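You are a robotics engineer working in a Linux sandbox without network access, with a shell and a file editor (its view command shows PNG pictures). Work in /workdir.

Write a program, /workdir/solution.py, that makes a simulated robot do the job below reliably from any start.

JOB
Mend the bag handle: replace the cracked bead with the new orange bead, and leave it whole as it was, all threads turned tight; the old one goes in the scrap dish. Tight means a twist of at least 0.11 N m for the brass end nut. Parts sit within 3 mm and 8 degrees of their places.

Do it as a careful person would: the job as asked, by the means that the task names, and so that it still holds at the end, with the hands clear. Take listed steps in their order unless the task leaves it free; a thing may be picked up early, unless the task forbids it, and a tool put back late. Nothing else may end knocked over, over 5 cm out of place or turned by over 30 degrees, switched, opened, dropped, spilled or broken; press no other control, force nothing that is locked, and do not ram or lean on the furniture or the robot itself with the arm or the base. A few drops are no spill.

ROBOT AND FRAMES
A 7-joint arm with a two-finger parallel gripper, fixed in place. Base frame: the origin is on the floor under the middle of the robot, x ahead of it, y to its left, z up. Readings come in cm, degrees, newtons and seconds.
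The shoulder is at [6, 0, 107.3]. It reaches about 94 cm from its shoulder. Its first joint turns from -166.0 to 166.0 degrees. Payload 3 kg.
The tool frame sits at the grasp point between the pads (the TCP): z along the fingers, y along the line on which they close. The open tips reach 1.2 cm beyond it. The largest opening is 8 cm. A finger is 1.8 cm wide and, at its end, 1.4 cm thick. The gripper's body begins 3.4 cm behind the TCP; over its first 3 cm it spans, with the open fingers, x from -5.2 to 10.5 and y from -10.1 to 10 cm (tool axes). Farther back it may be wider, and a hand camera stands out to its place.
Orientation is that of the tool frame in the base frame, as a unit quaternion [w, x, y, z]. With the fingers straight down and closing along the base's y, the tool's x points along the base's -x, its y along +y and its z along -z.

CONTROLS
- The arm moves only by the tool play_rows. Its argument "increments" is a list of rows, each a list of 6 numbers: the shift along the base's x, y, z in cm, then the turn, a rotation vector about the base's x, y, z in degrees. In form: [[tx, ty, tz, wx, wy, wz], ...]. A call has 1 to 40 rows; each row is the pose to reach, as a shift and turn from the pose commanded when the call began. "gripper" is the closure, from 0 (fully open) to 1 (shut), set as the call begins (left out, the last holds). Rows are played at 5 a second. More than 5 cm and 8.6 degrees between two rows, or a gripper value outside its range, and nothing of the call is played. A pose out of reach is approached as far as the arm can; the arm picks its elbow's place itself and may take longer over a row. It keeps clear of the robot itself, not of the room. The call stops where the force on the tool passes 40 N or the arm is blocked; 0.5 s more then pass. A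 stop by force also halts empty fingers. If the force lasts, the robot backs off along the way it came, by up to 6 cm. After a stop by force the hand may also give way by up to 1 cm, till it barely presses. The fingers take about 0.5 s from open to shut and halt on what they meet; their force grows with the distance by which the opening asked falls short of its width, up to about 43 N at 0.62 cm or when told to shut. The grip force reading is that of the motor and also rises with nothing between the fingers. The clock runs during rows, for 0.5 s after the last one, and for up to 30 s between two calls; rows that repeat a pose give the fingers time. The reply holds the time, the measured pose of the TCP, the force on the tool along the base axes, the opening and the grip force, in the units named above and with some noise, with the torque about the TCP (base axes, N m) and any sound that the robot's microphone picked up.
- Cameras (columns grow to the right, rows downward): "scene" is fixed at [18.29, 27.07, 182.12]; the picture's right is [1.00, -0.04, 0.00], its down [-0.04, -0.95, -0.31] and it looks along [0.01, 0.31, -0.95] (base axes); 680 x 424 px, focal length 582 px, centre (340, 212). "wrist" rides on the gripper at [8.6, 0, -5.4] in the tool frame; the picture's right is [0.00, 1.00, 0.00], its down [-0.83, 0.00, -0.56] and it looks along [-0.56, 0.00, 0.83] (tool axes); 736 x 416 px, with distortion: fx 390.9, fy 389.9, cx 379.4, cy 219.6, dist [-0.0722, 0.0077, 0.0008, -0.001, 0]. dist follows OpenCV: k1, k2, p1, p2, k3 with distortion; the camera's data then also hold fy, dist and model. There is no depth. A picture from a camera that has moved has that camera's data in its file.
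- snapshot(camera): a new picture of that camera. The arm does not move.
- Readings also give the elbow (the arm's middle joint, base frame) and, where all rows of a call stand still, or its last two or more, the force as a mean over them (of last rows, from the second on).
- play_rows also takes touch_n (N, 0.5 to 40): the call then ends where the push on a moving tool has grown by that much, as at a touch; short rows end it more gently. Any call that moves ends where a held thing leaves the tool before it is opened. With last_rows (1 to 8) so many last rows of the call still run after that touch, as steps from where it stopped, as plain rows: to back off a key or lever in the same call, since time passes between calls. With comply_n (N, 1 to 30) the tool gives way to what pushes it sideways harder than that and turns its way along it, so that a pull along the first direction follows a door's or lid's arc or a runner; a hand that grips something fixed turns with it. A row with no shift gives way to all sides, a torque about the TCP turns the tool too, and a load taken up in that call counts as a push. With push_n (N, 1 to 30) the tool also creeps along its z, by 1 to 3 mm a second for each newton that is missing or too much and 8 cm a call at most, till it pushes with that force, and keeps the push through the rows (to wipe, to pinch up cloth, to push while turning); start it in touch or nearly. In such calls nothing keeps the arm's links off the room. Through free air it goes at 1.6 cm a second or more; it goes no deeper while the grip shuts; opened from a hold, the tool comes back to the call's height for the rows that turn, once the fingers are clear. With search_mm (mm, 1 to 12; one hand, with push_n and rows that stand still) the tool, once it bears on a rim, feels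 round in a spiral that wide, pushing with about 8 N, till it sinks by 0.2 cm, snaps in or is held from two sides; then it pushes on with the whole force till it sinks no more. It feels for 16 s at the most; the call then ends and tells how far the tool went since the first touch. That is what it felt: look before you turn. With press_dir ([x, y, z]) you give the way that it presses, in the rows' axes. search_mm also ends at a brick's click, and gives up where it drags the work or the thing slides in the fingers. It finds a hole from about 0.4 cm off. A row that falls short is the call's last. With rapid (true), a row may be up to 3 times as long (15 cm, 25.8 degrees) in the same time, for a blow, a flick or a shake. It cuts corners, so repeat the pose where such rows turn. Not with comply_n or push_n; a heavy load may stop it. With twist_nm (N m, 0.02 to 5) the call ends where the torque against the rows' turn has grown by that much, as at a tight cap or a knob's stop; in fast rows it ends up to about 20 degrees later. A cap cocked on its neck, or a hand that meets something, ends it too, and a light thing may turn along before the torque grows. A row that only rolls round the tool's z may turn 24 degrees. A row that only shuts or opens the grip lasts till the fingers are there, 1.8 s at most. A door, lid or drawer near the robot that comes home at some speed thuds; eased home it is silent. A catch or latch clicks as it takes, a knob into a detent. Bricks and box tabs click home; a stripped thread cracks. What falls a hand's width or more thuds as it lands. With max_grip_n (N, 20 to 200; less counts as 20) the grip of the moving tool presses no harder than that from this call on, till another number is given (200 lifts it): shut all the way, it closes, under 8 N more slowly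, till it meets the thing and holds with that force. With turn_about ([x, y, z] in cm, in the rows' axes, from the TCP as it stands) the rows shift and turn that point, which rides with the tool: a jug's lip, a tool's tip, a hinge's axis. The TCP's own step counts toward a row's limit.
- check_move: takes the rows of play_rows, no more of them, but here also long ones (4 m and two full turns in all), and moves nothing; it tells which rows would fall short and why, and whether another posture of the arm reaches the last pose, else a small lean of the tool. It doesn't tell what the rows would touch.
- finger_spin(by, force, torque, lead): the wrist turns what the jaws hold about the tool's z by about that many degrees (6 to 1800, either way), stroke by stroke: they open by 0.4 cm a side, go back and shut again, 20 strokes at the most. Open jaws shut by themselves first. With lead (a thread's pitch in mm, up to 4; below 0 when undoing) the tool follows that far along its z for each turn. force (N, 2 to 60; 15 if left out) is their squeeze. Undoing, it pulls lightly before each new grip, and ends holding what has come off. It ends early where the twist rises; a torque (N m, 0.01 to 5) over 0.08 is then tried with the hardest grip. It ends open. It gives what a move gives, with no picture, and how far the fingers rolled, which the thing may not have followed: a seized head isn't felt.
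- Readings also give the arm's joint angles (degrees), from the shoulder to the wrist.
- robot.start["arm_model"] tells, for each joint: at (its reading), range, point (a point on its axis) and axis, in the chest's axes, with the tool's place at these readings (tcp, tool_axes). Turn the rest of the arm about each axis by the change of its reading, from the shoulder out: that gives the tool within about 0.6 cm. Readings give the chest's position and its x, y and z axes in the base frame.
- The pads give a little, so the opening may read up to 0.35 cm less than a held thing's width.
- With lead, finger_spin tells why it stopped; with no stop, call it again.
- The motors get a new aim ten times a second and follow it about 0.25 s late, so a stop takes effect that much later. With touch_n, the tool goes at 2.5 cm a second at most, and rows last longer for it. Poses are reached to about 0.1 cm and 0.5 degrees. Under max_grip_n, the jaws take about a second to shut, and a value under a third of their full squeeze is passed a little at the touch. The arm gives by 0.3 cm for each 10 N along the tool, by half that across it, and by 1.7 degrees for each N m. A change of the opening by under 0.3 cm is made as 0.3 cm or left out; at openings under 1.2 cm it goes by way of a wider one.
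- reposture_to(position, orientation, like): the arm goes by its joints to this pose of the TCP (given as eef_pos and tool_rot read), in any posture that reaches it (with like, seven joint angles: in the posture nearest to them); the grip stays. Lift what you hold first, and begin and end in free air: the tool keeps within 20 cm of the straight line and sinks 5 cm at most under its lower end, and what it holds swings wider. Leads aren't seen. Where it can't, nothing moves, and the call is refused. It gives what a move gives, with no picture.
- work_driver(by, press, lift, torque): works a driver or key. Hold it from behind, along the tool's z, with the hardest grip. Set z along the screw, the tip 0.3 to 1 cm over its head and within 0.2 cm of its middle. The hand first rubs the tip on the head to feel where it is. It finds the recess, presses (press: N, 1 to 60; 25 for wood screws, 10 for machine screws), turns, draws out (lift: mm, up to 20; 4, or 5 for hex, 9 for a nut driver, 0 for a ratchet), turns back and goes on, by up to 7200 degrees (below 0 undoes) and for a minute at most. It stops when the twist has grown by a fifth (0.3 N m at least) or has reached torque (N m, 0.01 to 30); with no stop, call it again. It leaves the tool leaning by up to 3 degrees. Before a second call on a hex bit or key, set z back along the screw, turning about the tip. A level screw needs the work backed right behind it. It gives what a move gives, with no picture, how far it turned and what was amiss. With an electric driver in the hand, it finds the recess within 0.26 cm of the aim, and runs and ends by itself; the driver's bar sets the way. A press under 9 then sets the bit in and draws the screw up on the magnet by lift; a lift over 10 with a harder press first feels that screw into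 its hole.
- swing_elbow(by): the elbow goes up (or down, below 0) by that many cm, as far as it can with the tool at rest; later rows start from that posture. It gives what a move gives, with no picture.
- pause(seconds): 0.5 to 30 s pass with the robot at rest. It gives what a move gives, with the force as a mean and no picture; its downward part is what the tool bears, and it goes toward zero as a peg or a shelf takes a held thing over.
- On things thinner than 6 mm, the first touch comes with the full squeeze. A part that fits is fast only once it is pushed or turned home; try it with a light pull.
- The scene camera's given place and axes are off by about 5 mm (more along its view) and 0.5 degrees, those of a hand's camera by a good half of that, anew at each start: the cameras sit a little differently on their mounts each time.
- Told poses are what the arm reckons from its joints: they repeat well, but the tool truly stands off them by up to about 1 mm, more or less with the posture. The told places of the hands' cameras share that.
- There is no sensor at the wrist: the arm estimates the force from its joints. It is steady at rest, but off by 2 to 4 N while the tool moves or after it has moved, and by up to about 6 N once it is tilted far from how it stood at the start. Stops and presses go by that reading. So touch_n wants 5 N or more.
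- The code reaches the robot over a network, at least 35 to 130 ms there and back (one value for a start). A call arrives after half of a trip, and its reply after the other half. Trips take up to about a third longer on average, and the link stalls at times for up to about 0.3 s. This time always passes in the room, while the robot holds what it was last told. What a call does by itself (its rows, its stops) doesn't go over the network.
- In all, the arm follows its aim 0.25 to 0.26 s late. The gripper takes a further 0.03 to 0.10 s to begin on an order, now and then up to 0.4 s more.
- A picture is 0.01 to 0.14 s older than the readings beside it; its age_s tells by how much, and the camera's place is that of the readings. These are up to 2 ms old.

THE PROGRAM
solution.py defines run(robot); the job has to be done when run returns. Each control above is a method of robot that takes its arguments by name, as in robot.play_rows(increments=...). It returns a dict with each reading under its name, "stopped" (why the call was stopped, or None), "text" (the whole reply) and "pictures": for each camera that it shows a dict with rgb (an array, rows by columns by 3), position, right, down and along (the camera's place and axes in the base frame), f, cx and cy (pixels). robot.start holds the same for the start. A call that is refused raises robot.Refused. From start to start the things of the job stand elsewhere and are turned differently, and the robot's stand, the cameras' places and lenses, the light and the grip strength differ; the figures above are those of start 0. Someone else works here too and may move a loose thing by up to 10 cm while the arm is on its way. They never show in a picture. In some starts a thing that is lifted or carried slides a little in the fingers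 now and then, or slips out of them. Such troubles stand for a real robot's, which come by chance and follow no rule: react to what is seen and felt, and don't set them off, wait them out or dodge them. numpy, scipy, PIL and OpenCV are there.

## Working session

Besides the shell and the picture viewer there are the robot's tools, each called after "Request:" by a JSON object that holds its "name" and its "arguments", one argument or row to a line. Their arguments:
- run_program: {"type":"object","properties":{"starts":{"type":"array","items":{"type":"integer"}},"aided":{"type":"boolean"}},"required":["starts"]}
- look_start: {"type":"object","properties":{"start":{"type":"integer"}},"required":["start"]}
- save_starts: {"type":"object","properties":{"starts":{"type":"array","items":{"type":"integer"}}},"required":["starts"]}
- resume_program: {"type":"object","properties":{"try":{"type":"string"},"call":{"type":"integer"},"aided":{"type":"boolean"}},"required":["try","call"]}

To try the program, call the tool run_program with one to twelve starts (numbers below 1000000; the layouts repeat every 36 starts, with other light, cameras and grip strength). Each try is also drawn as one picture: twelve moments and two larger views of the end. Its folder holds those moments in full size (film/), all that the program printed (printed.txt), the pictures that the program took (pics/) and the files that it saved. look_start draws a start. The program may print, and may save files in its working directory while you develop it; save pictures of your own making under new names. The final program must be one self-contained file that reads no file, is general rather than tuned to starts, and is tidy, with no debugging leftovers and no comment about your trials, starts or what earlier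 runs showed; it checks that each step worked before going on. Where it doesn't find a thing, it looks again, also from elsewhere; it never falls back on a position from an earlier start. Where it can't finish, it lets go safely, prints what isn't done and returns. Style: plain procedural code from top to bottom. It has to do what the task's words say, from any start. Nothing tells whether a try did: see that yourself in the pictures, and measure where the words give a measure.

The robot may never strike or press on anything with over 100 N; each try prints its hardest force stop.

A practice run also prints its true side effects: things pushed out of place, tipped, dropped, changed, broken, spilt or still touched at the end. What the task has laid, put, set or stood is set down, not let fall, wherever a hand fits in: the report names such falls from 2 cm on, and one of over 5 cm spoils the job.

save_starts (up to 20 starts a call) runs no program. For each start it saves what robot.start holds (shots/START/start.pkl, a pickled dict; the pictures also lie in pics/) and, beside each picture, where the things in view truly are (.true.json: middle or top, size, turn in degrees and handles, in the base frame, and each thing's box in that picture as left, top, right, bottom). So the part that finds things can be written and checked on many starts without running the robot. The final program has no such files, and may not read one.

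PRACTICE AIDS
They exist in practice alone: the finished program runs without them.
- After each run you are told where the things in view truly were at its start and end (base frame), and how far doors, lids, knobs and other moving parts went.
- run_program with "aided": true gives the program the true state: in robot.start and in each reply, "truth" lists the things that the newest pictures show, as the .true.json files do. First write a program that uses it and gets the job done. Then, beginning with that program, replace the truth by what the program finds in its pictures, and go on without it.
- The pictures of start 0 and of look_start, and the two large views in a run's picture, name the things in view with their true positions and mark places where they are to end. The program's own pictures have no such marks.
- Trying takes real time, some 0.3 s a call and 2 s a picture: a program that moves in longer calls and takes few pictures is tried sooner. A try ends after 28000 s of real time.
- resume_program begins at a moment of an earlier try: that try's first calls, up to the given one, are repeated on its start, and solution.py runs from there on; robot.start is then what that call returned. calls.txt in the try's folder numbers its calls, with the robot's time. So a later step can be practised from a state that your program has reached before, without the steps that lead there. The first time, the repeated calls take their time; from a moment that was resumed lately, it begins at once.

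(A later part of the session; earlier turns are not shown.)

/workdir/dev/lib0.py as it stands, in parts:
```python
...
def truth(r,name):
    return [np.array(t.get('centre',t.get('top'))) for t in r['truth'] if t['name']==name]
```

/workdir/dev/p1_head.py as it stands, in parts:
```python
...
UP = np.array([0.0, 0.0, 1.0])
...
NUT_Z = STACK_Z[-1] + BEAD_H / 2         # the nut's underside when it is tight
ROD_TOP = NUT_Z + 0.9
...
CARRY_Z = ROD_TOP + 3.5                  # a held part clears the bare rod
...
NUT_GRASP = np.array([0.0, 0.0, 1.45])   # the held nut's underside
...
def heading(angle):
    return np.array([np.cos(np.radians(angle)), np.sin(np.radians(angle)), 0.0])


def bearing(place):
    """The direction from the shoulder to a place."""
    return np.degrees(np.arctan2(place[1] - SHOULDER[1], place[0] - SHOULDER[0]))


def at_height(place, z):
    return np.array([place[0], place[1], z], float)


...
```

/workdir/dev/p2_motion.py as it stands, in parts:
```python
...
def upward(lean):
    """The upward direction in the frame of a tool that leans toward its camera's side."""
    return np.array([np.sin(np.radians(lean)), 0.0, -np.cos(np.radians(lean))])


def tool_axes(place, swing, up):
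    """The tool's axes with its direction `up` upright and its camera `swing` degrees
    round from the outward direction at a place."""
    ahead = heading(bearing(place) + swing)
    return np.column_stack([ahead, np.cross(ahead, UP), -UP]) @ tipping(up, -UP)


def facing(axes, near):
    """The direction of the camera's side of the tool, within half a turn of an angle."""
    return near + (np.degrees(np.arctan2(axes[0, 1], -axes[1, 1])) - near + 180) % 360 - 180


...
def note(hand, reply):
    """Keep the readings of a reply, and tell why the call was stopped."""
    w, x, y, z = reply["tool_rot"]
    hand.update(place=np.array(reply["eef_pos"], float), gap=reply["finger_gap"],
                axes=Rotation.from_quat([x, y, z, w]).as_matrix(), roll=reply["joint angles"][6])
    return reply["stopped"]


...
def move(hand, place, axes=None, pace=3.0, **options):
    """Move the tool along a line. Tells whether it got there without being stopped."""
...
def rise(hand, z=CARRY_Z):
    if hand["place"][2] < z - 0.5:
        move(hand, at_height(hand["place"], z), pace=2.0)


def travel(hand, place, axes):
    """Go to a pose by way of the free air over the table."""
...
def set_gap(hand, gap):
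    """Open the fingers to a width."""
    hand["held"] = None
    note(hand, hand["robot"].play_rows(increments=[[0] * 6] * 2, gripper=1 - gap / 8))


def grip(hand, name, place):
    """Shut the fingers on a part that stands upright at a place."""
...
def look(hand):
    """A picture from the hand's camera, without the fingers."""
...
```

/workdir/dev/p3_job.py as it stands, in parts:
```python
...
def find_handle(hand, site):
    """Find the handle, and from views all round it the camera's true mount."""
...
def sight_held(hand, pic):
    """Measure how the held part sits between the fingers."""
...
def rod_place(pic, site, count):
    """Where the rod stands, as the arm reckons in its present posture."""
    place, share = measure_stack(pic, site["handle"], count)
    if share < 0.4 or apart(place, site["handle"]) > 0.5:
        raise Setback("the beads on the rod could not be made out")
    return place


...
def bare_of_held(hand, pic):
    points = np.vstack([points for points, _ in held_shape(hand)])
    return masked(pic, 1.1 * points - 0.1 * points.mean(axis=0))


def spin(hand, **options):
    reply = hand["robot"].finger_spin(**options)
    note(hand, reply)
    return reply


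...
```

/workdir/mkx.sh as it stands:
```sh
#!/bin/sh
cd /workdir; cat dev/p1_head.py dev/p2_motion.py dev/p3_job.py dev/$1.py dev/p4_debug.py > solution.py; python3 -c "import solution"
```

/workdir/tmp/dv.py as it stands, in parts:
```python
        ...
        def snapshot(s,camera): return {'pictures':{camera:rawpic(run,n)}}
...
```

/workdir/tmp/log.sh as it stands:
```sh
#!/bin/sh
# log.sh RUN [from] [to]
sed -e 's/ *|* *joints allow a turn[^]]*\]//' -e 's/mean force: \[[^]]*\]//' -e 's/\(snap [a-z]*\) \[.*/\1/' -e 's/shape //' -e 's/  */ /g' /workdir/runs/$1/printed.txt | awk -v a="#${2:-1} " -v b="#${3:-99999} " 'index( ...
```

```bash
cd /workdir; grep -E "RES|push_n|held \[|measure_stack" runs/017_start1/printed.txt | sed -e 's/joints allow a turn[^]]*\]//' -e 's/  */ /g' | grep -v " a off" | cut -c1-330
```

```text
 = measure_stack [35.6 60.53 74. ] 5 -> [[35.37 60.01 74. ], 0.88]
 held [0. 0. 1.43] axis lean 1.1 side 0.0
 held [ 0.03 -0.02 1.74] axis lean 0.0 side -0.7
 = measure_stack [35.55 59.92 73.97] 5 -> [[35.43 59.95 73.97], 0.98]
 held [-0.32 0.03 0.61] axis lean 45.1 side -0.4
 held [-0.33 0.13 0.64] axis lean 44.4 side -0.4
= measure_stack [35.55 59.92 73.97] 4 -> [[35.42 59.89 73.97], 0.79]
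RES plain 0 0 b off mm [-0.19 -0.32] bottom 89.41 tilt [-0.11 0.15]
RES plain 0 0 end off mm [ 0.01 -0.22] bottom 88.01 tilt [-0.11 0.15]
 held [-0.31 0.15 0.66] axis lean 44.5 side -0.4
= measure_stack [35.55 59.92 73.97] 4 -> [[35.45 59.89 73.97], 0.73]
RES plain 0.05 0 b off mm [ 0.36 -0.99] bottom 89.39 tilt [ 0.18 -0.11]
RES plain 0.05 0 end off mm [ 0.06 -0.29] bottom 88.01 tilt [ 0.18 -0.11]
 held [-0.33 0.12 0.63] axis lean 44.4 side -0.4
= measure_stack [35.55 59.92 73.97] 4 -> [[35.4 59.9 73.97], 0.79]
RES plain -0.05 0 b off mm [-0.84 0.06] bottom 89.35 tilt [-0.19 0.17]
RES plain -0.05 0 end off mm [-0.84 -0.04] bottom 89.00 tilt [-0.19 0.17]
 held [-0.3 0.11 0.62] axis lean 44.4 side -0.2
= measure_stack [35.55 59.92 73.97] 4 -> [[35.41 59.91 73.97], 0.71]
RES plain 0 0.05 b off mm [0.02 0.83] bottom 89.40 tilt [ 0.24 -0.19]
RES plain 0 0.05 end off mm [0.32 0.83] bottom 88.03 tilt [ 0.24 -0.19]
 held [-0.34 0.11 0.63] axis lean 44.2 side -0.3
= measure_stack [35.55 59.92 73.97] 4 -> [[35.42 59.9 73.97], 0.77]
RES plain 0 -0.05 b off mm [ 0.16 -0.32] bottom 89.42 tilt [-0. -0.09]
RES plain 0 -0.05 end off mm [-0.14 -0.02] bottom 87.99 tilt [-0. -0.09]
 held [-0.3 0.14 0.64] axis lean 44.3 side -0.2
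= measure_stack [35.55 59.92 73.97] 4 -> [[35.42 59.89 73.97], 0.76]
RES plain 0.1 0 b off mm [0.45 0.34] bottom 89.37 tilt [ 0.12 -0.14]
RES plain 0.1 0 end off mm [0.86 0.13] bottom 87.98 tilt [ 0.12 -0.1 ]
 held [-0.34 0.15 0.62] axis lean 44.2 side -0.2
= measure_stack [35.55 59.92 73.97] 4 -> [[35.42 59.86 73.97], 0.79]
RES plain -0.1 0 b off mm [-1.42 -0.13] bottom 89.42 tilt [-0.14 0.08]
RES plain -0.1 0 end off mm [-1.22 0.27] bottom 89.00 tilt [-0.14 0.08]
 held [-0.34 0.11 0.63] axis lean 44.2 side -0.1
= measure_stack [35.55 59.92 73.97] 4 -> [[35.41 59.89 73.97], 0.75]
RES plain 0 0.1 b off mm [-0.08 1.36] bottom 89.41 tilt [-0.07 0.04]
RES plain 0 0.1 end off mm [0.12 0.87] bottom 88.93 tilt [-0.06 -0.01]
 held [-0.32 0.12 0.65] axis lean 44.2 side -0.1
= measure_stack [35.55 59.92 73.97] 4 -> [[35.44 59.89 73.97], 0.75]
RES plain 0 -0.1 b off mm [ 0.22 -0.82] bottom 89.43 tilt [-0.09 0.09]
RES plain 0 -0.1 end off mm [0.08 0.06] bottom 88.00 tilt [-0.27 -0.19]
 held [-0.35 0.12 0.64] axis lean 44.1 side 0.1
= measure_stack [35.55 59.92 73.97] 4 -> [[35.42 59.9 73.97], 0.77]
RES plain 0.15 0.1 b off mm [1.81 0.74] bottom 89.44 tilt [-0.08 -0.11]
RES plain 0.15 0.1 end off mm [0.72 1.03] bottom 88.90 tilt [-0.08 -0.07]
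 held [-0.32 0.11 0.65] axis lean 45.0 side 0.1
= measure_stack [35.55 59.92 73.97] 4 -> [[35.43 59.9 73.97], 0.79]
RES plain -0.1 -0.15 b off mm [-1.04 -1.75] bottom 89.39 tilt [0. 0.28]
RES plain -0.1 -0.15 end off mm [-0.65 -1.44] bottom 89.01 tilt [0.01 0.23]
 held [-0.34 0.14 0.64] axis lean 45.0 side 0.1
= measure_stack [35.55 59.92 73.97] 4 -> [[35.43 59.88 73.97], 0.76]
RES search 0 0 b off mm [0.44 0.26] bottom 89.32 tilt [ 0.42 -0.18]
RES search 0 0 c off mm [0.14 0.06] bottom 87.18 tilt [ 0.42 -0.18]
RES search 0 0 end off mm [0.14 0.06] bottom 87.18 tilt [ 0.42 -0.18]
 held [-0.31 0.13 0.62] axis lean 45.1 side 0.2
= measure_stack [35.55 59.92 73.97] 4 -> [[35.42 59.9 73.97], 0.79]
RES search 0.05 0 b off mm [0.43 0.76] bottom 89.41 tilt [-0.02 0.02]
RES search 0.05 0 c off mm [0.73 0.36] bottom 87.21 tilt [-0.02 0.02]
RES search 0.05 0 end off mm [0.73 0.36] bottom 87.21 tilt [-0.02 0.02]
 held [-0.31 0.1 0.64] axis lean 45.1 side 0.1
= measure_stack [35.55 59.92 73.97] 4 -> [[35.43 59.9 73.97], 0.74]
RES search -0.05 0 b off mm [-0.82 0.25] bottom 89.42 tilt [0.07 0.11]
RES search -0.05 0 c off mm [0.08 0.35] bottom 87.99 tilt [0.07 0.11]
#127 play_r 3 {'push_n': 8, 'search_mm': 2, 'press_dir': [0, 0, -1]} t348 [35.22 60.03 87.72] F [ 0.3 -0.7 -0.4] gap 2.36 q [ 57 31 13 110 -84 41 -59] STOP stopped in row 3: it sank and bears again, or is held from two sides; the commanded pose is now the measured one mean force: [0.49, -1.87, 3.74] | | the tool went since the f
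RES search -0.05 0 end off mm [0.46 0.87] bottom 85.95 tilt [-0.18 0.03]
 held [-0.31 0.09 0.66] axis lean 44.9 side 0.0
= measure_stack [35.55 59.92 73.97] 4 -> [[35.45 59.91 73.97], 0.77]
RES search 0 0.05 b off mm [0.23 1.21] bottom 89.32 tilt [-0.01 -0.02]
RES search 0 0.05 c off mm [0.13 1.01] bottom 88.00 tilt [-0.01 -0.02]
#134 play_r 3 {'push_n': 8, 'search_mm': 2, 'press_dir': [0, 0, -1]} t362 [35.27 59.99 87.72] F [-0.3 -0.6 -1.2] gap 2.34 q [ 57 31 13 110 -83 41 -58] STOP stopped in row 3: it sank and bears again, or is held from two sides; the commanded pose is now the measured one mean force: [0.87, -1.41, 3.24] | | the tool went since the f
RES search 0 0.05 end off mm [0.9 0.56] bottom 85.94 tilt [-0.24 -0.2 ]
 held [-0.32 0.12 0.62] axis lean 44.9 side 0.1
= measure_stack [35.55 59.92 73.97] 4 -> [[35.43 59.9 73.97], 0.74]
RES search 0 -0.05 b off mm [-0.15 -0.57] bottom 89.39 tilt [-0.11 -0.3 ]
RES search 0 -0.05 c off mm [-0.04 0.32] bottom 87.99 tilt [-0.11 -0.26]
#141 play_r 3 {'push_n': 8, 'search_mm': 2, 'press_dir': [0, 0, -1]} t376 [35.21 60.01 87.73] F [ 1.6 -0.8 -1.1] gap 2.34 q [ 56 31 14 110 -83 41 -59] STOP stopped in row 3: it sank and bears again, or is held from two sides; the commanded pose is now the measured one mean force: [1.22, -2.55, 3.41] | | the tool went since the f
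RES search 0 -0.05 end off mm [0.09 0.43] bottom 85.97 tilt [0.11 0.03]
 held [-0.33 0.17 0.65] axis lean 44.5 side 0.1
= measure_stack [35.55 59.92 73.97] 4 -> [[35.44 59.88 73.97], 0.75]
RES search 0.1 0 b off mm [ 0.54 -0.19] bottom 89.34 tilt [-0.2 -0.24]
RES search 0.1 0 c off mm [0.45 0.68] bottom 87.97 tilt [-0.21 -0.14]
#148 play_r 3 {'push_n': 8, 'search_mm': 2, 'press_dir': [0, 0, -1]} t388 [35.15 60.05 87.7 ] F [ 1.5 -0.1 -1.3] gap 2.3 q [ 56 32 14 110 -83 42 -59] STOP stopped in row 3: it sank and bears again, or is held from two sides; the commanded pose is now the measured one mean force: [1.09, -1.29, 2.41] | | the tool went since the fi
RES search 0.1 0 end off mm [-0.17 0.47] bottom 85.91 tilt [-0.46 0.2 ]
 held [-0.3 0.1 0.66] axis lean 44.4 side 0.2
= measure_stack [35.55 59.92 73.97] 4 -> [[35.43 59.91 73.97], 0.75]
RES search -0.1 0 b off mm [-1.03 -0.42] bottom 89.36 tilt [ 0.04 -0.04]
RES search -0.1 0 c off mm [-1.03 -0.12] bottom 88.98 tilt [ 0.04 -0.04]
#155 play_r 3 {'push_n': 8, 'search_mm': 2, 'press_dir': [0, 0, -1]} t402 [35.15 60.01 87.7 ] F [ 1.4 -0.7 0.6] gap 2.3 q [ 56 32 14 110 -83 42 -60] STOP stopped in row 3: it sank and bears again, or is held from two sides; the commanded pose is now the measured one mean force: [1.4, -1.18, 3.01] | | the tool went since the firs
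RES search -0.1 0 end off mm [-0.01 0.66] bottom 85.92 tilt [-0.34 0.02]
 held [-0.28 0.15 0.68] axis lean 44.4 side 0.2
= measure_stack [35.55 59.92 73.97] 4 -> [[35.43 59.89 73.97], 0.76]
RES search 0 0.1 b off mm [0.15 0.8 ] bottom 89.37 tilt [ 0.16 -0.13]
RES search 0 0.1 c off mm [0.35 1.1 ] bottom 87.99 tilt [ 0.16 -0.13]
#162 play_r 3 {'push_n': 8, 'search_mm': 2, 'press_dir': [0, 0, -1]} t416 [35.21 60. 87.72] F [ 1.1 -0.6 -1. ] gap 2.3 q [ 55 32 14 110 -83 41 -59] STOP stopped in row 3: it sank and bears again, or is held from two sides; the commanded pose is now the measured one mean force: [0.94, -1.93, 3.98] | | the tool went since the firs
RES search 0 0.1 end off mm [0.82 0.45] bottom 85.94 tilt [-0.08 -0.31]
 held [-0.27 0.13 0.66] axis lean 44.2 side 0.1
= measure_stack [35.55 59.92 73.97] 4 -> [[35.42 59.9 73.97], 0.74]
RES search 0 -0.1 b off mm [-0.02 -0.94] bottom 89.38 tilt [-0.01 0.09]
RES search 0 -0.1 c off mm [ 0.08 -0.54] bottom 89.01 tilt [-0.01 0.09]
#169 play_r 3 {'push_n': 8, 'search_mm': 2, 'press_dir': [0, 0, -1]} t430 [35.21 59.99 87.71] F [ 0.5 -1.6 -1.1] gap 2.3 q [ 55 32 15 110 -83 41 -60] STOP stopped in row 3: it sank and bears again, or is held from two sides; the commanded pose is now the measured one mean force: [0.95, -0.77, 3.28] | | the tool went since the fi
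RES search 0 -0.1 end off mm [0.86 0.3 ] bottom 85.95 tilt [-0.26 0. ]
 held [-0.3 0.11 0.66] axis lean 44.1 side 0.2
= measure_stack [35.55 59.92 73.97] 4 -> [[35.42 59.91 73.97], 0.78]
RES search 0.15 0.1 b off mm [0.79 1.43] bottom 89.40 tilt [ 0.17 -0.17]
RES search 0.15 0.1 c off mm [0.59 1.23] bottom 88.91 tilt [ 0.17 -0.17]
#176 play_r 3 {'push_n': 8, 'search_mm': 2, 'press_dir': [0, 0, -1]} t443 [35.23 59.98 87.71] F [ 0.4 -1.1 -1.3] gap 2.3 q [ 55 32 15 110 -83 42 -60] STOP stopped in row 3: it sank and bears again, or is held from two sides; the commanded pose is now the measured one mean force: [0.1, -1.57, 2.09] | | the tool went since the fir
RES search 0.15 0.1 end off mm [0.85 0.2 ] bottom 85.93 tilt [-0.35 -0.08]
 held [-0.29 0.15 0.65] axis lean 44.2 side 0.1
= measure_stack [35.55 59.92 73.97] 4 -> [[35.41 59.89 73.97], 0.75]
RES search -0.1 -0.15 b off mm [-1.02 -1.8 ] bottom 89.42 tilt [-0.2 -0.04]
RES search -0.1 -0.15 c off mm [-0.93 -1.56] bottom 89.01 tilt [-0.18 -0.19]
#183 play_r 3 {'push_n': 8, 'search_mm': 2, 'press_dir': [0, 0, -1]} t457 [35.26 59.94 89.77] F [ 0.3 -0.8 -0.8] gap 2.3 q [ 54 29 16 111 -81 41 -62] STOP stopped in row 3: it sank and bears again, or is held from two sides; the commanded pose is now the measured one mean force: [0.28, -1.89, 5.44] | | the tool went since the fi
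RES search -0.1 -0.15 end off mm [ 1.15 -0.2 ] bottom 88.00 tilt [ 0.2 -0.36]
 held [-0.26 0.11 0.67] axis lean 44.2 side 0.1
= measure_stack [35.55 59.92 73.97] 4 -> [[35.42 59.92 73.97], 0.76]
RES comply 0 0 b off mm [-0. -0.11] bottom 89.44 tilt [-0.13 0.1 ]
RES comply 0 0 end off mm [0.23 0.5 ] bottom 88.00 tilt [-0.24 0.09]
 held [-0.31 0.1 0.63] axis lean 44.1 side 0.1
= measure_stack [35.55 59.92 73.97] 4 -> [[35.4 59.93 73.97], 0.78]
RES comply 0.05 0 b off mm [0.9 0.17] bottom 89.37 tilt [-0.26 -0.3 ]
RES comply 0.05 0 end off mm [0.2 0.47] bottom 87.19 tilt [-0.26 -0.3 ]
 held [-0.27 0.15 0.67] axis lean 44.3 side -0.0
= measure_stack [35.55 59.92 73.97] 4 -> [[35.43 59.89 73.97], 0.76]
RES comply -0.05 0 b off mm [0.15 0.58] bottom 89.42 tilt [-0.12 -0.05]
RES comply -0.05 0 end off mm [0.43 0.4 ] bottom 88.01 tilt [-0.37 -0.12]
 held [-0.28 0.11 0.66] axis lean 44.1 side 0.0
= measure_stack [35.55 59.92 73.97] 4 -> [[35.41 59.91 73.97], 0.72]
RES comply 0 0.05 b off mm [0.71 0.64] bottom 89.42 tilt [ 0.34 -0.07]
RES comply 0 0.05 end off mm [0.29 0.66] bottom 87.99 tilt [ 0.1 -0.14]
 held [-0.29 0.12 0.65] axis lean 44.3 side 0.1
= measure_stack [35.55 59.92 73.97] 4 -> [[35.4 59.91 73.97], 0.75]
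RES comply 0 -0.05 b off mm [ 0.28 -0.2 ] bottom 89.33 tilt [-0.11 0.04]
RES comply 0 -0.05 end off mm [-0.01 0.18] bottom 88.00 tilt [-0.45 -0.22]
 held [-0.29 0.07 0.66] axis lean 44.2 side 0.2
= measure_stack [35.55 59.92 73.97] 4 -> [[35.41 59.94 73.97], 0.74]
RES comply 0.1 0 b off mm [0.56 0.1 ] bottom 89.44 tilt [ 0.09 -0.03]
RES comply 0.1 0 end off mm [0.67 0.15] bottom 87.93 tilt [-0.58 -0.52]
 held [-0.25 0.09 0.67] axis lean 44.2 side 0.1
= measure_stack [35.55 59.92 73.97] 4 -> [[35.43 59.91 73.97], 0.73]
RES comply -0.1 0 b off mm [-1. -0.17] bottom 89.44 tilt [ 0.07 -0.2 ]
RES comply -0.1 0 end off mm [-0.4 -0.18] bottom 89.02 tilt [-0.26 -0.5 ]
 held [-0.27 0.13 0.65] axis lean 44.2 side 0.1
= measure_stack [35.55 59.92 73.97] 4 -> [[35.41 59.91 73.97], 0.72]
RES comply 0 0.1 b off mm [-0.12 0.38] bottom 89.47 tilt [ 0.06 -0.15]
RES comply 0 0.1 end off mm [0.58 0.65] bottom 88.01 tilt [ 0.05 -0.04]
 held [-0.29 0.11 0.67] axis lean 44.1 side 0.2
= measure_stack [35.55 59.92 73.97] 4 -> [[35.4 59.92 73.97], 0.76]
RES comply 0 -0.1 b off mm [ 0.11 -0.71] bottom 89.41 tilt [-0.06 -0.08]
RES comply 0 -0.1 end off mm [ 0.55 -0.27] bottom 88.00 tilt [-0.2 -0.21]
 held [-0.26 0.15 0.66] axis lean 44.2 side 0.2
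= measure_stack [35.55 59.92 73.97] 4 -> [[35.42 59.9 73.97], 0.73]
RES comply 0.15 0.1 b off mm [0.99 1.05] bottom 89.43 tilt [-0.05 -0.16]
RES comply 0.15 0.1 end off mm [0.76 0.97] bottom 88.01 tilt [ 0.37 -0.26]
 held [-0.28 0.11 0.66] axis lean 44.2 side 0.1
= measure_stack [35.55 59.92 73.97] 4 -> [[35.4 59.92 73.97], 0.74]
RES comply -0.1 -0.15 b off mm [-0.88 -1.59] bottom 89.34 tilt [-0.06 -0.11]
RES comply -0.1 -0.15 end off mm [-1. -1.34] bottom 89.00 tilt [-0.29 -0.29]
```

```bash
cd /workdir
cat > dev/e2.py <<'E'


def run(robot):
    hand = {"robot": robot, "held": None, "mount": np.zeros(6), "table": None}
    site = {"loose": {}}
    note(hand, robot.start)
    find_handle(hand, site)
    def tr(tag):
        r = robot.snapshot(camera="wrist")
        print("RES", tag, hand["place"], [(t["centre"], t["yaw"], t["tilt"], t["foot_top_z"]) for t in r["truth"] if "nut" in t["name"]])
    def sp(**k):
        r = spin(hand, **k)
        print("RES", k, r["stopped"], "T", r["wrist_torque"], "F", r["wrist_force"], r["text"].split("chest axes")[1][60:].replace("\n", " | "))
        tr("after")
        return r
    place = at_height(site["handle"], NUT_Z)
    axes = tool_axes(place, -180, upward(0))
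    target = place - axes @ NUT_GRASP
    set_gap(hand, 3.4)
    travel(hand, target + 4 * UP, axes)
    move(hand, target + 1.5 * UP, axes, pace=1.0)
    move(hand, target, axes, pace=0.6)
    tr("start")
    for _ in range(10):
        r = sp(by=-720, lead=-1.0, force=15)
        if "come off" in (r["stopped"] or ""): break
    grip(hand, "nut", hand["place"] + hand["axes"] @ (NUT_GRASP + [0, 0, .3]))
    move(hand, at_height(hand["place"], CARRY_Z), pace=0.6)
    note(hand, robot.swing_elbow(by=20))
    handle = site["handle"]
    travel(hand, at_height(handle, CARRY_Z) - 2 * heading(bearing(handle)), axes)
    pic = look(hand)
    sight_held(hand, pic)
    rod = rod_place(bare_of_held(hand, pic), site, 5)
    tip = at_height(rod, ROD_TOP) - axes @ hand["held"]["at"]
    for height in (1.0, 0.3):
        move(hand, tip + height * UP, axes, pace=0.6)
    tr("above")
    move(hand, tip - 0.9 * UP, axes, pace=0.15, touch_n=6)
    tr("touch")
    note(hand, robot.play_rows(increments=[[0] * 6] * 3, push_n=8, search_mm=2))
    tr("searched")
    hand["held"] = None
    note(hand, robot.play_rows(increments=[[0] * 6], max_grip_n=200))
    for _ in range(7):
        r = sp(by=720, lead=1.0, force=15, torque=0.17)
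        if r["stopped"]: break
    r = sp(by=180, lead=1.0, force=15, torque=0.17)
    set_gap(hand, 4.0)
    rise(hand, CARRY_Z + 1)
    tr("end")
E
./mkx.sh e2
```

```text
(no output)
```

Request:
{"name": "run_program", "arguments": {
  "starts": [1],
  "aided": true
}}

```text
start 1: the program ran to its end; ended at 400 s after 54 calls; force stops 0; side effects: none; picture: runs/018_start1/film.png
truly, at the start (base frame, cm): cream bead middle [35.5, 60.0, 78.3], turned 0.0 degrees; green bead middle [35.5, 60.0, 80.5], turned 0.0 degrees; orange bead middle [3.0, 53.5, 75.6], turned 0.0 degrees; green bead middle [35.5, 60.0, 84.9], turned 0.0 degrees; cream bead middle [35.5, 60.0, 87.1], turned 0.0 degrees; handle rod middle [35.5, 60.0, 81.7], turned 0.0 degrees; brass end nut middle [35.5, 60.0, 89.8], turned 0.0 degrees; cracked bead middle [35.5, 60.0, 82.7], turned 0.0 degrees; scrap dish top [15.5, 65.4, 74.5], turned -5.0 degrees; bead tray middle [7.5, 52.5, 74.5], turned 0.0 degrees
truly, at the end (base frame, cm): cream bead middle [35.5, 60.0, 78.3], turned 0.0 degrees; green bead middle [35.5, 60.0, 80.5], turned 0.0 degrees; orange bead middle [3.0, 53.5, 75.6], turned 0.0 degrees; green bead middle [35.5, 60.0, 84.9], turned 0.0 degrees; cream bead middle [35.5, 60.0, 87.1], turned 0.0 degrees; handle rod middle [35.5, 60.0, 81.7], turned 0.0 degrees; brass end nut middle [35.5, 60.0, 89.8], turned -34.0 degrees; cracked bead middle [35.5, 60.0, 82.7], turned 0.0 degrees; scrap dish top [15.5, 65.4, 74.5], turned -5.0 degrees; scrap dish middle [15.5, 65.4, 75.3], turned -5.0 degrees; repair slip middle [44.5, 83.0, 74.0], turned 7.0 degrees; bead tray middle [7.5, 52.5, 74.5], turned 0.0 degrees; clutch bag middle [41.4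, 95.6, 81.6], turned -12.0 degrees
n b', [35.5, 60.0, 84.9], 0), ('cream b', [35.5, 60.0, 87.1], 0), ('handle ', [35.5, 60.0, 81.7], 0), ('brass e', [35.5, 60.0, 89.8], 0), ('cracked', [35.5, 60.0, 82.7], 0), ('scrap d', [15.5, 65.4, 74.5], None), ('scrap d', [15.5, 65.4, 75.3], 0), ('repair ', [44.5, 83.0, 74.0], 0), ('bead tr', [7.5, 52.5, 74.5], 0), ('clutch ', [41.4, 95.6, 81.6], 0)]
RES after [35.5  60.01 90.15] [([35.5, 60.0, 89.8], -30.0, 0, [88.2, 91.5])]
#50 finger  {'by': 180, 'lead': 1.0, 'force': 15, 'torque': 0.17} t397 [35.53 60.01 90.16] F [-0.1 -0.1 -1.4] gap 2.96 q [ 53  32  11 100  -7  48  35] STOP the twist at the wrist rose to the torque asked for mean force: [-0.31, -0.01, -1.4] | fingers rolled: 2.0 | strokes: 2 | stopped: the twist at the wrist rose to the torque asked for
RES {'by': 180, 'lead': 1.0, 'force': 15, 'torque': 0.17} the twist at the wrist rose to the torque asked for T [-0.08, -0.05, -0.09] F [-0.1, -0.1, -1.4] s rolled: 2.0 | strokes: 2 | stopped: the twist at the wrist rose to the torque asked for
#51 snap wrist [('cream b', [35.5, 60.0, 78.3], 0), ('green b', [35.5, 60.0, 80.5], 0), ('orange ', [3.0, 53.5, 75.6], 0), ('green b', [35.5, 60.0, 84.9], 0), ('cream b', [35.5, 60.0, 87.1], 0), ('handle ', [35.5, 60.0, 81.7], 0), ('brass e', [35.5, 60.0, 89.8], 0), ('cracked', [35.5, 60.0, 82.7], 0), ('scrap d', [15.5, 65.4, 74.5], None), ('scrap d', [15.5, 65.4, 75.3], 0), ('repair ', [44.5, 83.0, 74.0], 0), ('bead tr', [7.5, 52.5, 74.5], 0), ('clutch ', [41.4, 95.6, 81.6], 0)]
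RES after [35.53 60.01 90.16] [([35.5, 60.0, 89.8], -34.0, 0, [88.2, 91.5])]
#52 play_r 2 {'gripper': 0.5} t398 [35.53 60.01 90.16] F [-0.2  0.  -1.5] gap 3.97 q [ 53  32  11 100  -7  48  35]  mean force: [-0.25, -0.06, -1.4] | joints allow a turn about the tool's z of: [120.0, -270.0]
#53 play_r 3  t400 [35.53 60.02 93.59] F [-0.1  0.5 -0.6] gap 3.97 q [53 29 12 99 -6 52 34]  joints allow a turn about the tool's z of: [90.0, -270.0]
#54 snap wrist [('cream b', [35.5, 60.0, 78.3], 0), ('green b', [35.5, 60.0, 80.5], 0), ('orange ', [3.0, 53.5, 75.6], 0), ('green b', [35.5, 60.0, 84.9], 0), ('cream b', [35.5, 60.0, 87.1], 0), ('handle ', [35.5, 60.0, 81.7], 0), ('brass e', [35.5, 60.0, 89.8], 0), ('cracked', [35.5, 60.0, 82.7], 0), ('scrap d', [15.5, 65.4, 74.5], None), ('scrap d', [15.5, 65.4, 75.3], 0), ('repair ', [44.5, 83.0, 74.0], 0), ('bead tr', [7.5, 52.5, 74.5], 0), ('clutch ', [41.4, 95.6, 81.6], 0)]
RES end [35.53 60.02 93.59] [([35.5, 60.0, 89.8], -34.0, 0, [88.2, 91.5])]
```

```bash
cd /workdir; R=$(ls runs | tail -1); W=420 tmp/log.sh $R 15 | grep -v "snap wrist\|finger {"
```

```text
#15 play_r 2 {'gripper': 0.575} t24 [34.51 58.12 95.09] F [-1. -0.5 -0.1] gap 3.4 q [ 59 24 6 103 -3 52 2] 
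#16 play_r 2 t25 [35.57 59.94 93.64] F [-0.9 -0.4 -1.3] gap 3.4 q [59 29 5 98 -3 53 2]
#17 play_r 4 t27 [35.57 59.87 91.12] F [-1.4 0.9 -0.7] gap 3.4 q [60 31 4 99 -3 50 1]
#18 play_r 4 t28 [35.46 59.97 89.69] F [ 0.3 -0.4 0.4] gap 3.4 q [60 32 4 99 -3 49 2]
RES start [35.46 59.97 89.69] [([35.5, 60.0, 89.8], 0.0, 0, [88.2, 91.5])]
RES {'by': -720, 'lead': -1.0, 'force': 15} None T [-0.24, -0.06, 0.0] F [-0.6, 0.7, -1.2] s rolled: -720.0 | strokes: 5
RES after [35.46 60.03 89.87] [([35.5, 60.0, 90.0], -4.0, 0, [88.3, 91.6])]
RES {'by': -720, 'lead': -1.0, 'force': 15} None T [-0.22, 0.04, 0.02] F [1.1, 0.6, -1.7] s rolled: -720.0 | strokes: 5
RES after [35.46 60.06 90.17] [([35.5, 60.0, 90.2], -4.0, 0, [88.5, 91.8])]
RES {'by': -720, 'lead': -1.0, 'force': 15} None T [-0.25, 0.06, -0.03] F [0.7, 1.9, 0.3] s rolled: -720.0 | strokes: 5
RES after [35.41 60.01 90.47] [([35.5, 60.0, 90.3], -3.0, 0, [88.7, 92.0])]
RES {'by': -720, 'lead': -1.0, 'force': 15} it has come off its thread and is still held T [-0.27, 0.01, -0.04] F [0.1, 1.0, -1.0] s rolled: -220.0 | strokes: 2 | stopped: it has come off its thread and is still held
RES after [35.36 60.18 91.04] [([35.4, 60.1, 90.8], -144.0, 3, [89.1, 92.6])]
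#28 play_r 3 {'gripper': 1.0, 'max_grip_n': 25} t211 [35.36 60.18 91.02] F [ 0.1 1.2 -1. ] gap 1.86 q [ 21 46 54 96 -43 61 -195] 
= grip nut [35.39 60.16 89.29] -> None
 held [0. 0. 1.73] axis lean -1.0 side 0.5
#29 play_r 4 t212 [35.34 60.16 92.6 ] F [ 0.2 -0.5 -1.8] gap 1.86 q [ 20 45 55 96 -42 62 -196]
#30 swing_ {'by': 20} t214 [35.34 60.16 92.67] F [ 0.7 -0.7 -0.6] gap 1.86 q [ 40 33 28 97 -20 55 -208] out of reach, approached as far as the arm can: row 1
#31 play_r 18 t218 [34.97 58.83 92.57] F [ 1.2 0.8 -0.6] gap 1.86 q [ 59 28 6 102 -3 50 -77]
#32 play_r 11 t220 [34.59 58.12 92.61] F [-0.3 0.6 -1.7] gap 1.86 q [ 70 26 -7 104 4 50 -3]
> sight_held 
 = measure_part [34.59 58.12 90.88] [-0. 0.02 1. ] [0.20, 0.20, 3] -> [[34.61 58.03 90.77], [-0. 0. 1.], 0.94]
 held [ 0.07 -0.06 1.84] axis lean 0.1 side 0.2
= measure_stack [35.54 59.91 73.99] 5 -> [[35.54 59.88 73.99], 0.90]
#34 play_r 5 t222 [35.58 60.01 91.89] F [-0.2 0. -1. ] gap 1.86 q [70 30 -7 99 4 51 -2]
#35 play_r 3 t224 [35.45 59.97 91.29] F [ 0.4 -0.3 -0.5] gap 1.86 q [70 31 -7 99 4 50 -2]
RES above [35.45 59.97 91.29] [([35.4, 60.0, 91.1], -4.0, 2, [89.4, 92.8])]
#37 play_r 10 {'touch_n': 6} t226 [35.5 59.98 90.47] F [ 0. -0.5 0. ] gap 1.86 q [71 32 -8 99 6 50 -3] STOP stopped in row 9: the force on the tool changed by as much as was asked; the commanded pose now lies on the row's line, as far along as the tool got | stopped in row 9: the force on the tool changed by as much as was asked; the commanded pose now lies on the row's line, as far along as the tool got
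RES touch [35.5 59.98 90.47] [([35.5, 60.0, 90.3], -4.0, 0, [88.7, 92.0])]
#39 play_r 3 {'push_n': 8, 'search_mm': 2} t230 [35.47 59.94 90.46] F [ 2.1 1.5 -0.5] gap 1.86 q [ 71 31 -8 100 6 48 -3] STOP stopped in row 3: it sank and bears again, or is held from two sides; the commanded pose is now the measured one | the tool went since the first touch: [-0.03, -0.05, 0.0] | stopped in row 3: it sank and bears again, or is held from two sides; the commanded pose is now the measured one
RES searched [35.47 59.94 90.46] [([35.5, 60.0, 90.3], -4.0, 0, [88.7, 92.0])]
#41 play_r 1 {'max_grip_n': 200} t230 [35.47 59.95 90.46] F [ 1.3 0.7 -0.4] gap 1.84 q [ 71 31 -8 100 6 48 -3] 
RES {'by': 720, 'lead': 1.0, 'force': 15, 'torque': 0.17} None T [-0.05, -0.07, 0.02] F [-0.3, 0.2, -0.2] s rolled: 720.0 | strokes: 6
RES after [35.47 59.97 90.36] [([35.5, 60.0, 90.2], -4.0, 0, [88.5, 91.8])]
RES {'by': 720, 'lead': 1.0, 'force': 15, 'torque': 0.17} None T [-0.01, 0.16, 0.06] F [0.9, -0.2, 0.6] s rolled: 720.0 | strokes: 6
RES after [35.52 60.01 90.3 ] [([35.5, 60.0, 90.0], -5.0, 0, [88.3, 91.6])]
RES {'by': 720, 'lead': 1.0, 'force': 15, 'torque': 0.17} None T [0.06, -0.11, -0.02] F [-0.6, -0.5, -0.5] s rolled: 720.0 | strokes: 6
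RES after [35.51 60.01 90.15] [([35.5, 60.0, 89.8], -5.0, 0, [88.2, 91.5])]
RES {'by': 720, 'lead': 1.0, 'force': 15, 'torque': 0.17} the twist at the wrist rose to the torque asked for T [-0.03, 0.05, 0.0] F [0.6, 0.1, -0.8] s rolled: 18.0 | strokes: 2 | stopped: the twist at the wrist rose to the torque asked for
RES after [35.5 60.01 90.15] [([35.5, 60.0, 89.8], -30.0, 0, [88.2, 91.5])]
RES {'by': 180, 'lead': 1.0, 'force': 15, 'torque': 0.17} the twist at the wrist rose to the torque asked for T [-0.08, -0.05, -0.09] F [-0.1, -0.1, -1.4] s rolled: 2.0 | strokes: 2 | stopped: the twist at the wrist rose to the torque asked for
RES after [35.53 60.01 90.16] [([35.5, 60.0, 89.8], -34.0, 0, [88.2, 91.5])]
#52 play_r 2 {'gripper': 0.5} t398 [35.53 60.01 90.16] F [-0.2 0. -1.5] gap 3.97 q [ 53 32 11 100 -7 48 35] 
#53 play_r 3 t400 [35.53 60.02 93.59] F [-0.1 0.5 -0.6] gap 3.97 q [53 29 12 99 -6 52 34]
RES end [35.53 60.02 93.59] [([35.5, 60.0, 89.8], -34.0, 0, [88.2, 91.5])]
```

```bash
cd /workdir
cat > dev/e3.py <<'E'


def run(robot):
    hand = {"robot": robot, "held": None, "mount": np.zeros(6), "table": None}
    site = {"loose": {}}
    note(hand, robot.start)
    find_handle(hand, site)
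    place = at_height(site["handle"], NUT_Z)
    axes = tool_axes(place, -120, upward(0))
    target = place - axes @ NUT_GRASP
    set_gap(hand, 3.4)
    travel(hand, target + 4 * UP, axes)
    move(hand, target + 1.5 * UP, axes, pace=1.0)
    move(hand, target, axes, pace=0.6)
    def tq(tag):
        T = [robot.pause(seconds=0.5) for _ in range(4)]
        r = robot.snapshot(camera="wrist")
        print("RES", tag, "az %.1f" % facing(hand["axes"], 0), "Tz", [t["wrist_torque"][2] for t in T], [(t["yaw"], t["foot_top_z"][0]) for t in r["truth"] if "nut" in t["name"]])
    tq("open")
    note(hand, robot.play_rows(increments=[[0] * 6] * 3, gripper=1.0))
    tq("shut")
    for d in [-3] * 4 + [3] * 4 + [-5] * 8 + [-10] * 10:
        r = robot.play_rows(increments=[[0, 0, 0, 0, 0, d * s] for s in (.34, .67, 1, 1)])
        note(hand, r)
        if "crack" in r["text"] or "sound" in r["text"]: print("RES", r["text"])
        tq(d)
E
./mkx.sh e3
```

```text
(no output)
```

Request:
{"name": "run_program", "arguments": {
  "starts": [1],
  "aided": true
}}

```text
start 1: the program ran to its end; ended at 185 s after 185 calls; force stops 0; side effects: handle end is still touched; picture: runs/019_start1/film.png
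truly, at the start (base frame, cm): cream bead middle [35.5, 60.0, 78.3], turned 0.0 degrees; green bead middle [35.5, 60.0, 80.5], turned 0.0 degrees; orange bead middle [3.0, 53.5, 75.6], turned 0.0 degrees; green bead middle [35.5, 60.0, 84.9], turned 0.0 degrees; cream bead middle [35.5, 60.0, 87.1], turned 0.0 degrees; handle rod middle [35.5, 60.0, 81.7], turned 0.0 degrees; brass end nut middle [35.5, 60.0, 89.8], turned 0.0 degrees; cracked bead middle [35.5, 60.0, 82.7], turned 0.0 degrees; scrap dish top [15.5, 65.4, 74.5], turned -5.0 degrees; bead tray middle [7.5, 52.5, 74.5], turned 0.0 degrees
truly, at the end (base frame, cm): cream bead middle [35.5, 60.0, 78.3], turned 0.0 degrees; green bead middle [35.5, 60.0, 80.5], turned -1.0 degrees; orange bead middle [3.0, 53.5, 75.6], turned 0.0 degrees; green bead middle [35.5, 60.0, 84.9], turned -1.0 degrees; cream bead middle [35.5, 60.0, 87.1], turned -2.0 degrees; handle rod middle [35.5, 60.0, 81.7], turned 0.0 degrees; brass end nut middle [35.5, 60.0, 89.8], turned -66.0 degrees; cracked bead middle [35.5, 60.0, 82.7], turned -1.0 degrees; scrap dish top [15.5, 65.4, 74.5], turned -5.0 degrees; scrap dish middle [15.5, 65.4, 75.3], turned -5.0 degrees; repair slip middle [44.5, 83.0, 74.0], turned 7.0 degrees; bead tray middle [7.5, 52.5, 74.5], turned 0.0 degrees; clutch bag middle [41.4, 95.6, 81.6], turned -12.0 degrees
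gap 1.94 q [72 32 -9 99  6 48 65]  joints allow a turn about the tool's z of: [80.0, -310.0]
#175 pause  {'seconds': 0.5} t176 [35.51 59.99 89.64] F [-2.1  4.2 -0.4] gap 1.94 q [72 32 -9 99  6 48 65]  mean force: [-2.08, 4.08, -0.37]
#176 pause  {'seconds': 0.5} t177 [35.51 59.99 89.64] F [-2.1  4.  -0.4] gap 1.94 q [72 32 -9 99  6 48 65]  mean force: [-2.1, 4.09, -0.38]
#177 pause  {'seconds': 0.5} t178 [35.51 59.99 89.64] F [-2.2  4.1 -0.3] gap 1.94 q [72 32 -9 99  6 48 65]  mean force: [-2.13, 4.12, -0.39]
#178 pause  {'seconds': 0.5} t179 [35.51 59.99 89.64] F [-2.3  4.1 -0.5] gap 1.94 q [72 32 -9 99  6 48 65]  mean force: [-2.14, 4.12, -0.41]
#179 snap wrist [('cream b', [35.5, 60.0, 78.3], 0), ('green b', [35.5, 60.0, 80.5], 0), ('orange ', [3.0, 53.5, 75.6], 0), ('green b', [35.5, 60.0, 84.9], 0), ('cream b', [35.5, 60.0, 87.1], 0), ('handle ', [35.5, 60.0, 81.7], 0), ('brass e', [35.5, 60.0, 89.8], 0), ('cracked', [35.5, 60.0, 82.7], 0), ('scrap d', [15.5, 65.4, 74.5], None), ('scrap d', [15.5, 65.4, 75.3], 0), ('repair ', [44.5, 83.0, 74.0], 0), ('bead tr', [7.5, 52.5, 74.5], 0), ('clutch ', [41.4, 95.6, 81.6], 0)]
RES -10 az 174.8 Tz [0.24, 0.17, 0.13, 0.11] [(-65.0, 88.2)]
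#180 play_r 4  t181 [35.55 59.97 89.65] F [-0.8  5.  -0.8] gap 1.99 q [ 73  33 -10  99   8  49  74]  joints allow a turn about the tool's z of: [70.0, -320.0]
#181 pause  {'seconds': 0.5} t182 [35.55 59.97 89.65] F [-0.8  5.1 -0.8] gap 1.99 q [ 73  33 -10  99   8  49  75]  mean force: [-0.74, 5.13, -0.82]
#182 pause  {'seconds': 0.5} t183 [35.55 59.97 89.65] F [-0.8  5.3 -0.8] gap 1.99 q [ 73  33 -10  99   8  49  75]  mean force: [-0.81, 5.14, -0.84]
#183 pause  {'seconds': 0.5} t184 [35.55 59.97 89.65] F [-0.9  5.1 -0.9] gap 1.99 q [ 73  33 -10  99   8  49  75]  mean force: [-0.84, 5.17, -0.83]
#184 pause  {'seconds': 0.5} t185 [35.55 59.97 89.65] F [-0.8  5.3 -0.8] gap 1.99 q [ 73  33 -10  99   8  49  75]  mean force: [-0.84, 5.17, -0.82]
#185 snap wrist [('cream b', [35.5, 60.0, 78.3], 0), ('green b', [35.5, 60.0, 80.5], 0), ('orange ', [3.0, 53.5, 75.6], 0), ('green b', [35.5, 60.0, 84.9], 0), ('cream b', [35.5, 60.0, 87.1], 0), ('handle ', [35.5, 60.0, 81.7], 0), ('brass e', [35.5, 60.0, 89.8], 0), ('cracked', [35.5, 60.0, 82.7], 0), ('scrap d', [15.5, 65.4, 74.5], None), ('scrap d', [15.5, 65.4, 75.3], 0), ('repair ', [44.5, 83.0, 74.0], 0), ('bead tr', [7.5, 52.5, 74.5], 0), ('clutch ', [41.4, 95.6, 81.6], 0)]
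RES -10 az 164.5 Tz [0.25, 0.2, 0.18, 0.17] [(-66.0, 88.2)]
```

```bash
cd /workdir; R=$(ls runs | tail -1); grep -E "RES|sound|crack" runs/$R/printed.txt | grep -v snap | cut -c1-250
```

```text
RES open az -55.9 Tz [0.05, 0.05, 0.05, 0.05] [(0.0, 88.2)]
RES shut az -55.9 Tz [0.02, 0.02, 0.02, 0.01] [(0.0, 88.2)]
RES -3 az -59.0 Tz [0.0, 0.01, 0.01, 0.01] [(0.0, 88.2)]
RES -3 az -62.0 Tz [0.09, 0.08, 0.09, 0.09] [(0.0, 88.2)]
RES -3 az -64.8 Tz [0.11, 0.12, 0.11, 0.12] [(0.0, 88.2)]
RES -3 az -68.0 Tz [0.05, 0.03, 0.04, 0.02] [(-2.0, 88.2)]
RES 3 az -64.9 Tz [0.03, 0.03, 0.03, 0.03] [(1.0, 88.2)]
RES 3 az -62.2 Tz [-0.02, -0.03, -0.02, -0.02] [(4.0, 88.2)]
RES 3 az -59.3 Tz [0.08, 0.07, 0.07, 0.08] [(7.0, 88.2)]
RES 3 az -56.1 Tz [0.04, 0.04, 0.04, 0.04] [(11.0, 88.2)]
RES -5 az -60.9 Tz [0.04, 0.03, 0.02, 0.02] [(6.0, 88.2)]
RES -5 az -65.6 Tz [0.01, -0.01, -0.01, -0.01] [(1.0, 88.2)]
RES -5 az -70.8 Tz [0.03, 0.02, 0.02, 0.02] [(-4.0, 88.2)]
RES -5 az -75.8 Tz [0.01, 0.01, 0.01, 0.01] [(-9.0, 88.2)]
RES -5 az -80.6 Tz [0.05, 0.04, 0.03, 0.03] [(-13.0, 88.2)]
RES -5 az -85.9 Tz [0.14, 0.13, 0.13, 0.13] [(-19.0, 88.2)]
RES -5 az -90.6 Tz [0.11, 0.09, 0.09, 0.09] [(-23.0, 88.2)]
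RES -5 az -95.5 Tz [0.2, 0.16, 0.15, 0.13] [(-28.0, 88.2)]
RES -10 az -105.4 Tz [0.11, 0.08, 0.06, 0.05] [(-37.0, 88.2)]
RES -10 az -115.3 Tz [0.18, 0.14, 0.11, 0.09] [(-47.0, 88.2)]
RES -10 az -125.3 Tz [0.14, 0.07, 0.02, 0.0] [(-56.0, 88.2)]
RES -10 az -135.3 Tz [0.41, 0.35, 0.32, 0.29] [(-63.0, 88.2)]
RES -10 az -145.6 Tz [0.07, 0.03, 0.01, -0.01] [(-64.0, 88.2)]
RES -10 az -155.6 Tz [0.1, 0.07, 0.06, 0.05] [(-64.0, 88.2)]
RES -10 az -166.1 Tz [0.16, 0.14, 0.15, 0.13] [(-64.0, 88.2)]
RES -10 az -175.8 Tz [0.17, 0.13, 0.12, 0.11] [(-64.0, 88.2)]
RES -10 az 174.8 Tz [0.24, 0.17, 0.13, 0.11] [(-65.0, 88.2)]
RES -10 az 164.5 Tz [0.25, 0.2, 0.18, 0.17] [(-66.0, 88.2)]
```

```bash
cd /workdir; cat > dev/e4.py <<'E'


def run(robot):
    hand = {"robot": robot, "held": None, "mount": np.zeros(6), "table": None}
    site = {"loose": {}}
    note(hand, robot.start)
    find_handle(hand, site)
    def sp(**k):
        r = spin(hand, **k)
        t = robot.snapshot(camera="wrist")["truth"]
        print("RES", k, [(t["yaw"]) for t in t if "nut" in t["name"]], r["text"].split("chest axes")[1][40:].replace("\n", " | "))
    place = at_height(site["handle"], NUT_Z)
    axes = tool_axes(place, -180, upward(0))
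    target = place - axes @ NUT_GRASP
    set_gap(hand, 3.4)
    travel(hand, target + 4 * UP, axes)
    move(hand, target + 1.5 * UP, axes, pace=1.0)
    move(hand, target, axes, pace=0.6)
    for tq in (0.11, 0.17, 0.22):
        sp(by=-150, lead=-.8, force=15)
        sp(by=400, lead=.8, force=15, torque=tq)
    sp(by=-150, lead=-.8, force=15)
    for tq in (0.05, 0.08, 0.11, 0.14, 0.17, 0.2, 0.25, 0.3, 0.4, 0.6):
        sp(by=200, lead=.8, force=15, torque=tq)
E
./mkx.sh e4
```

```text
(no output)
```

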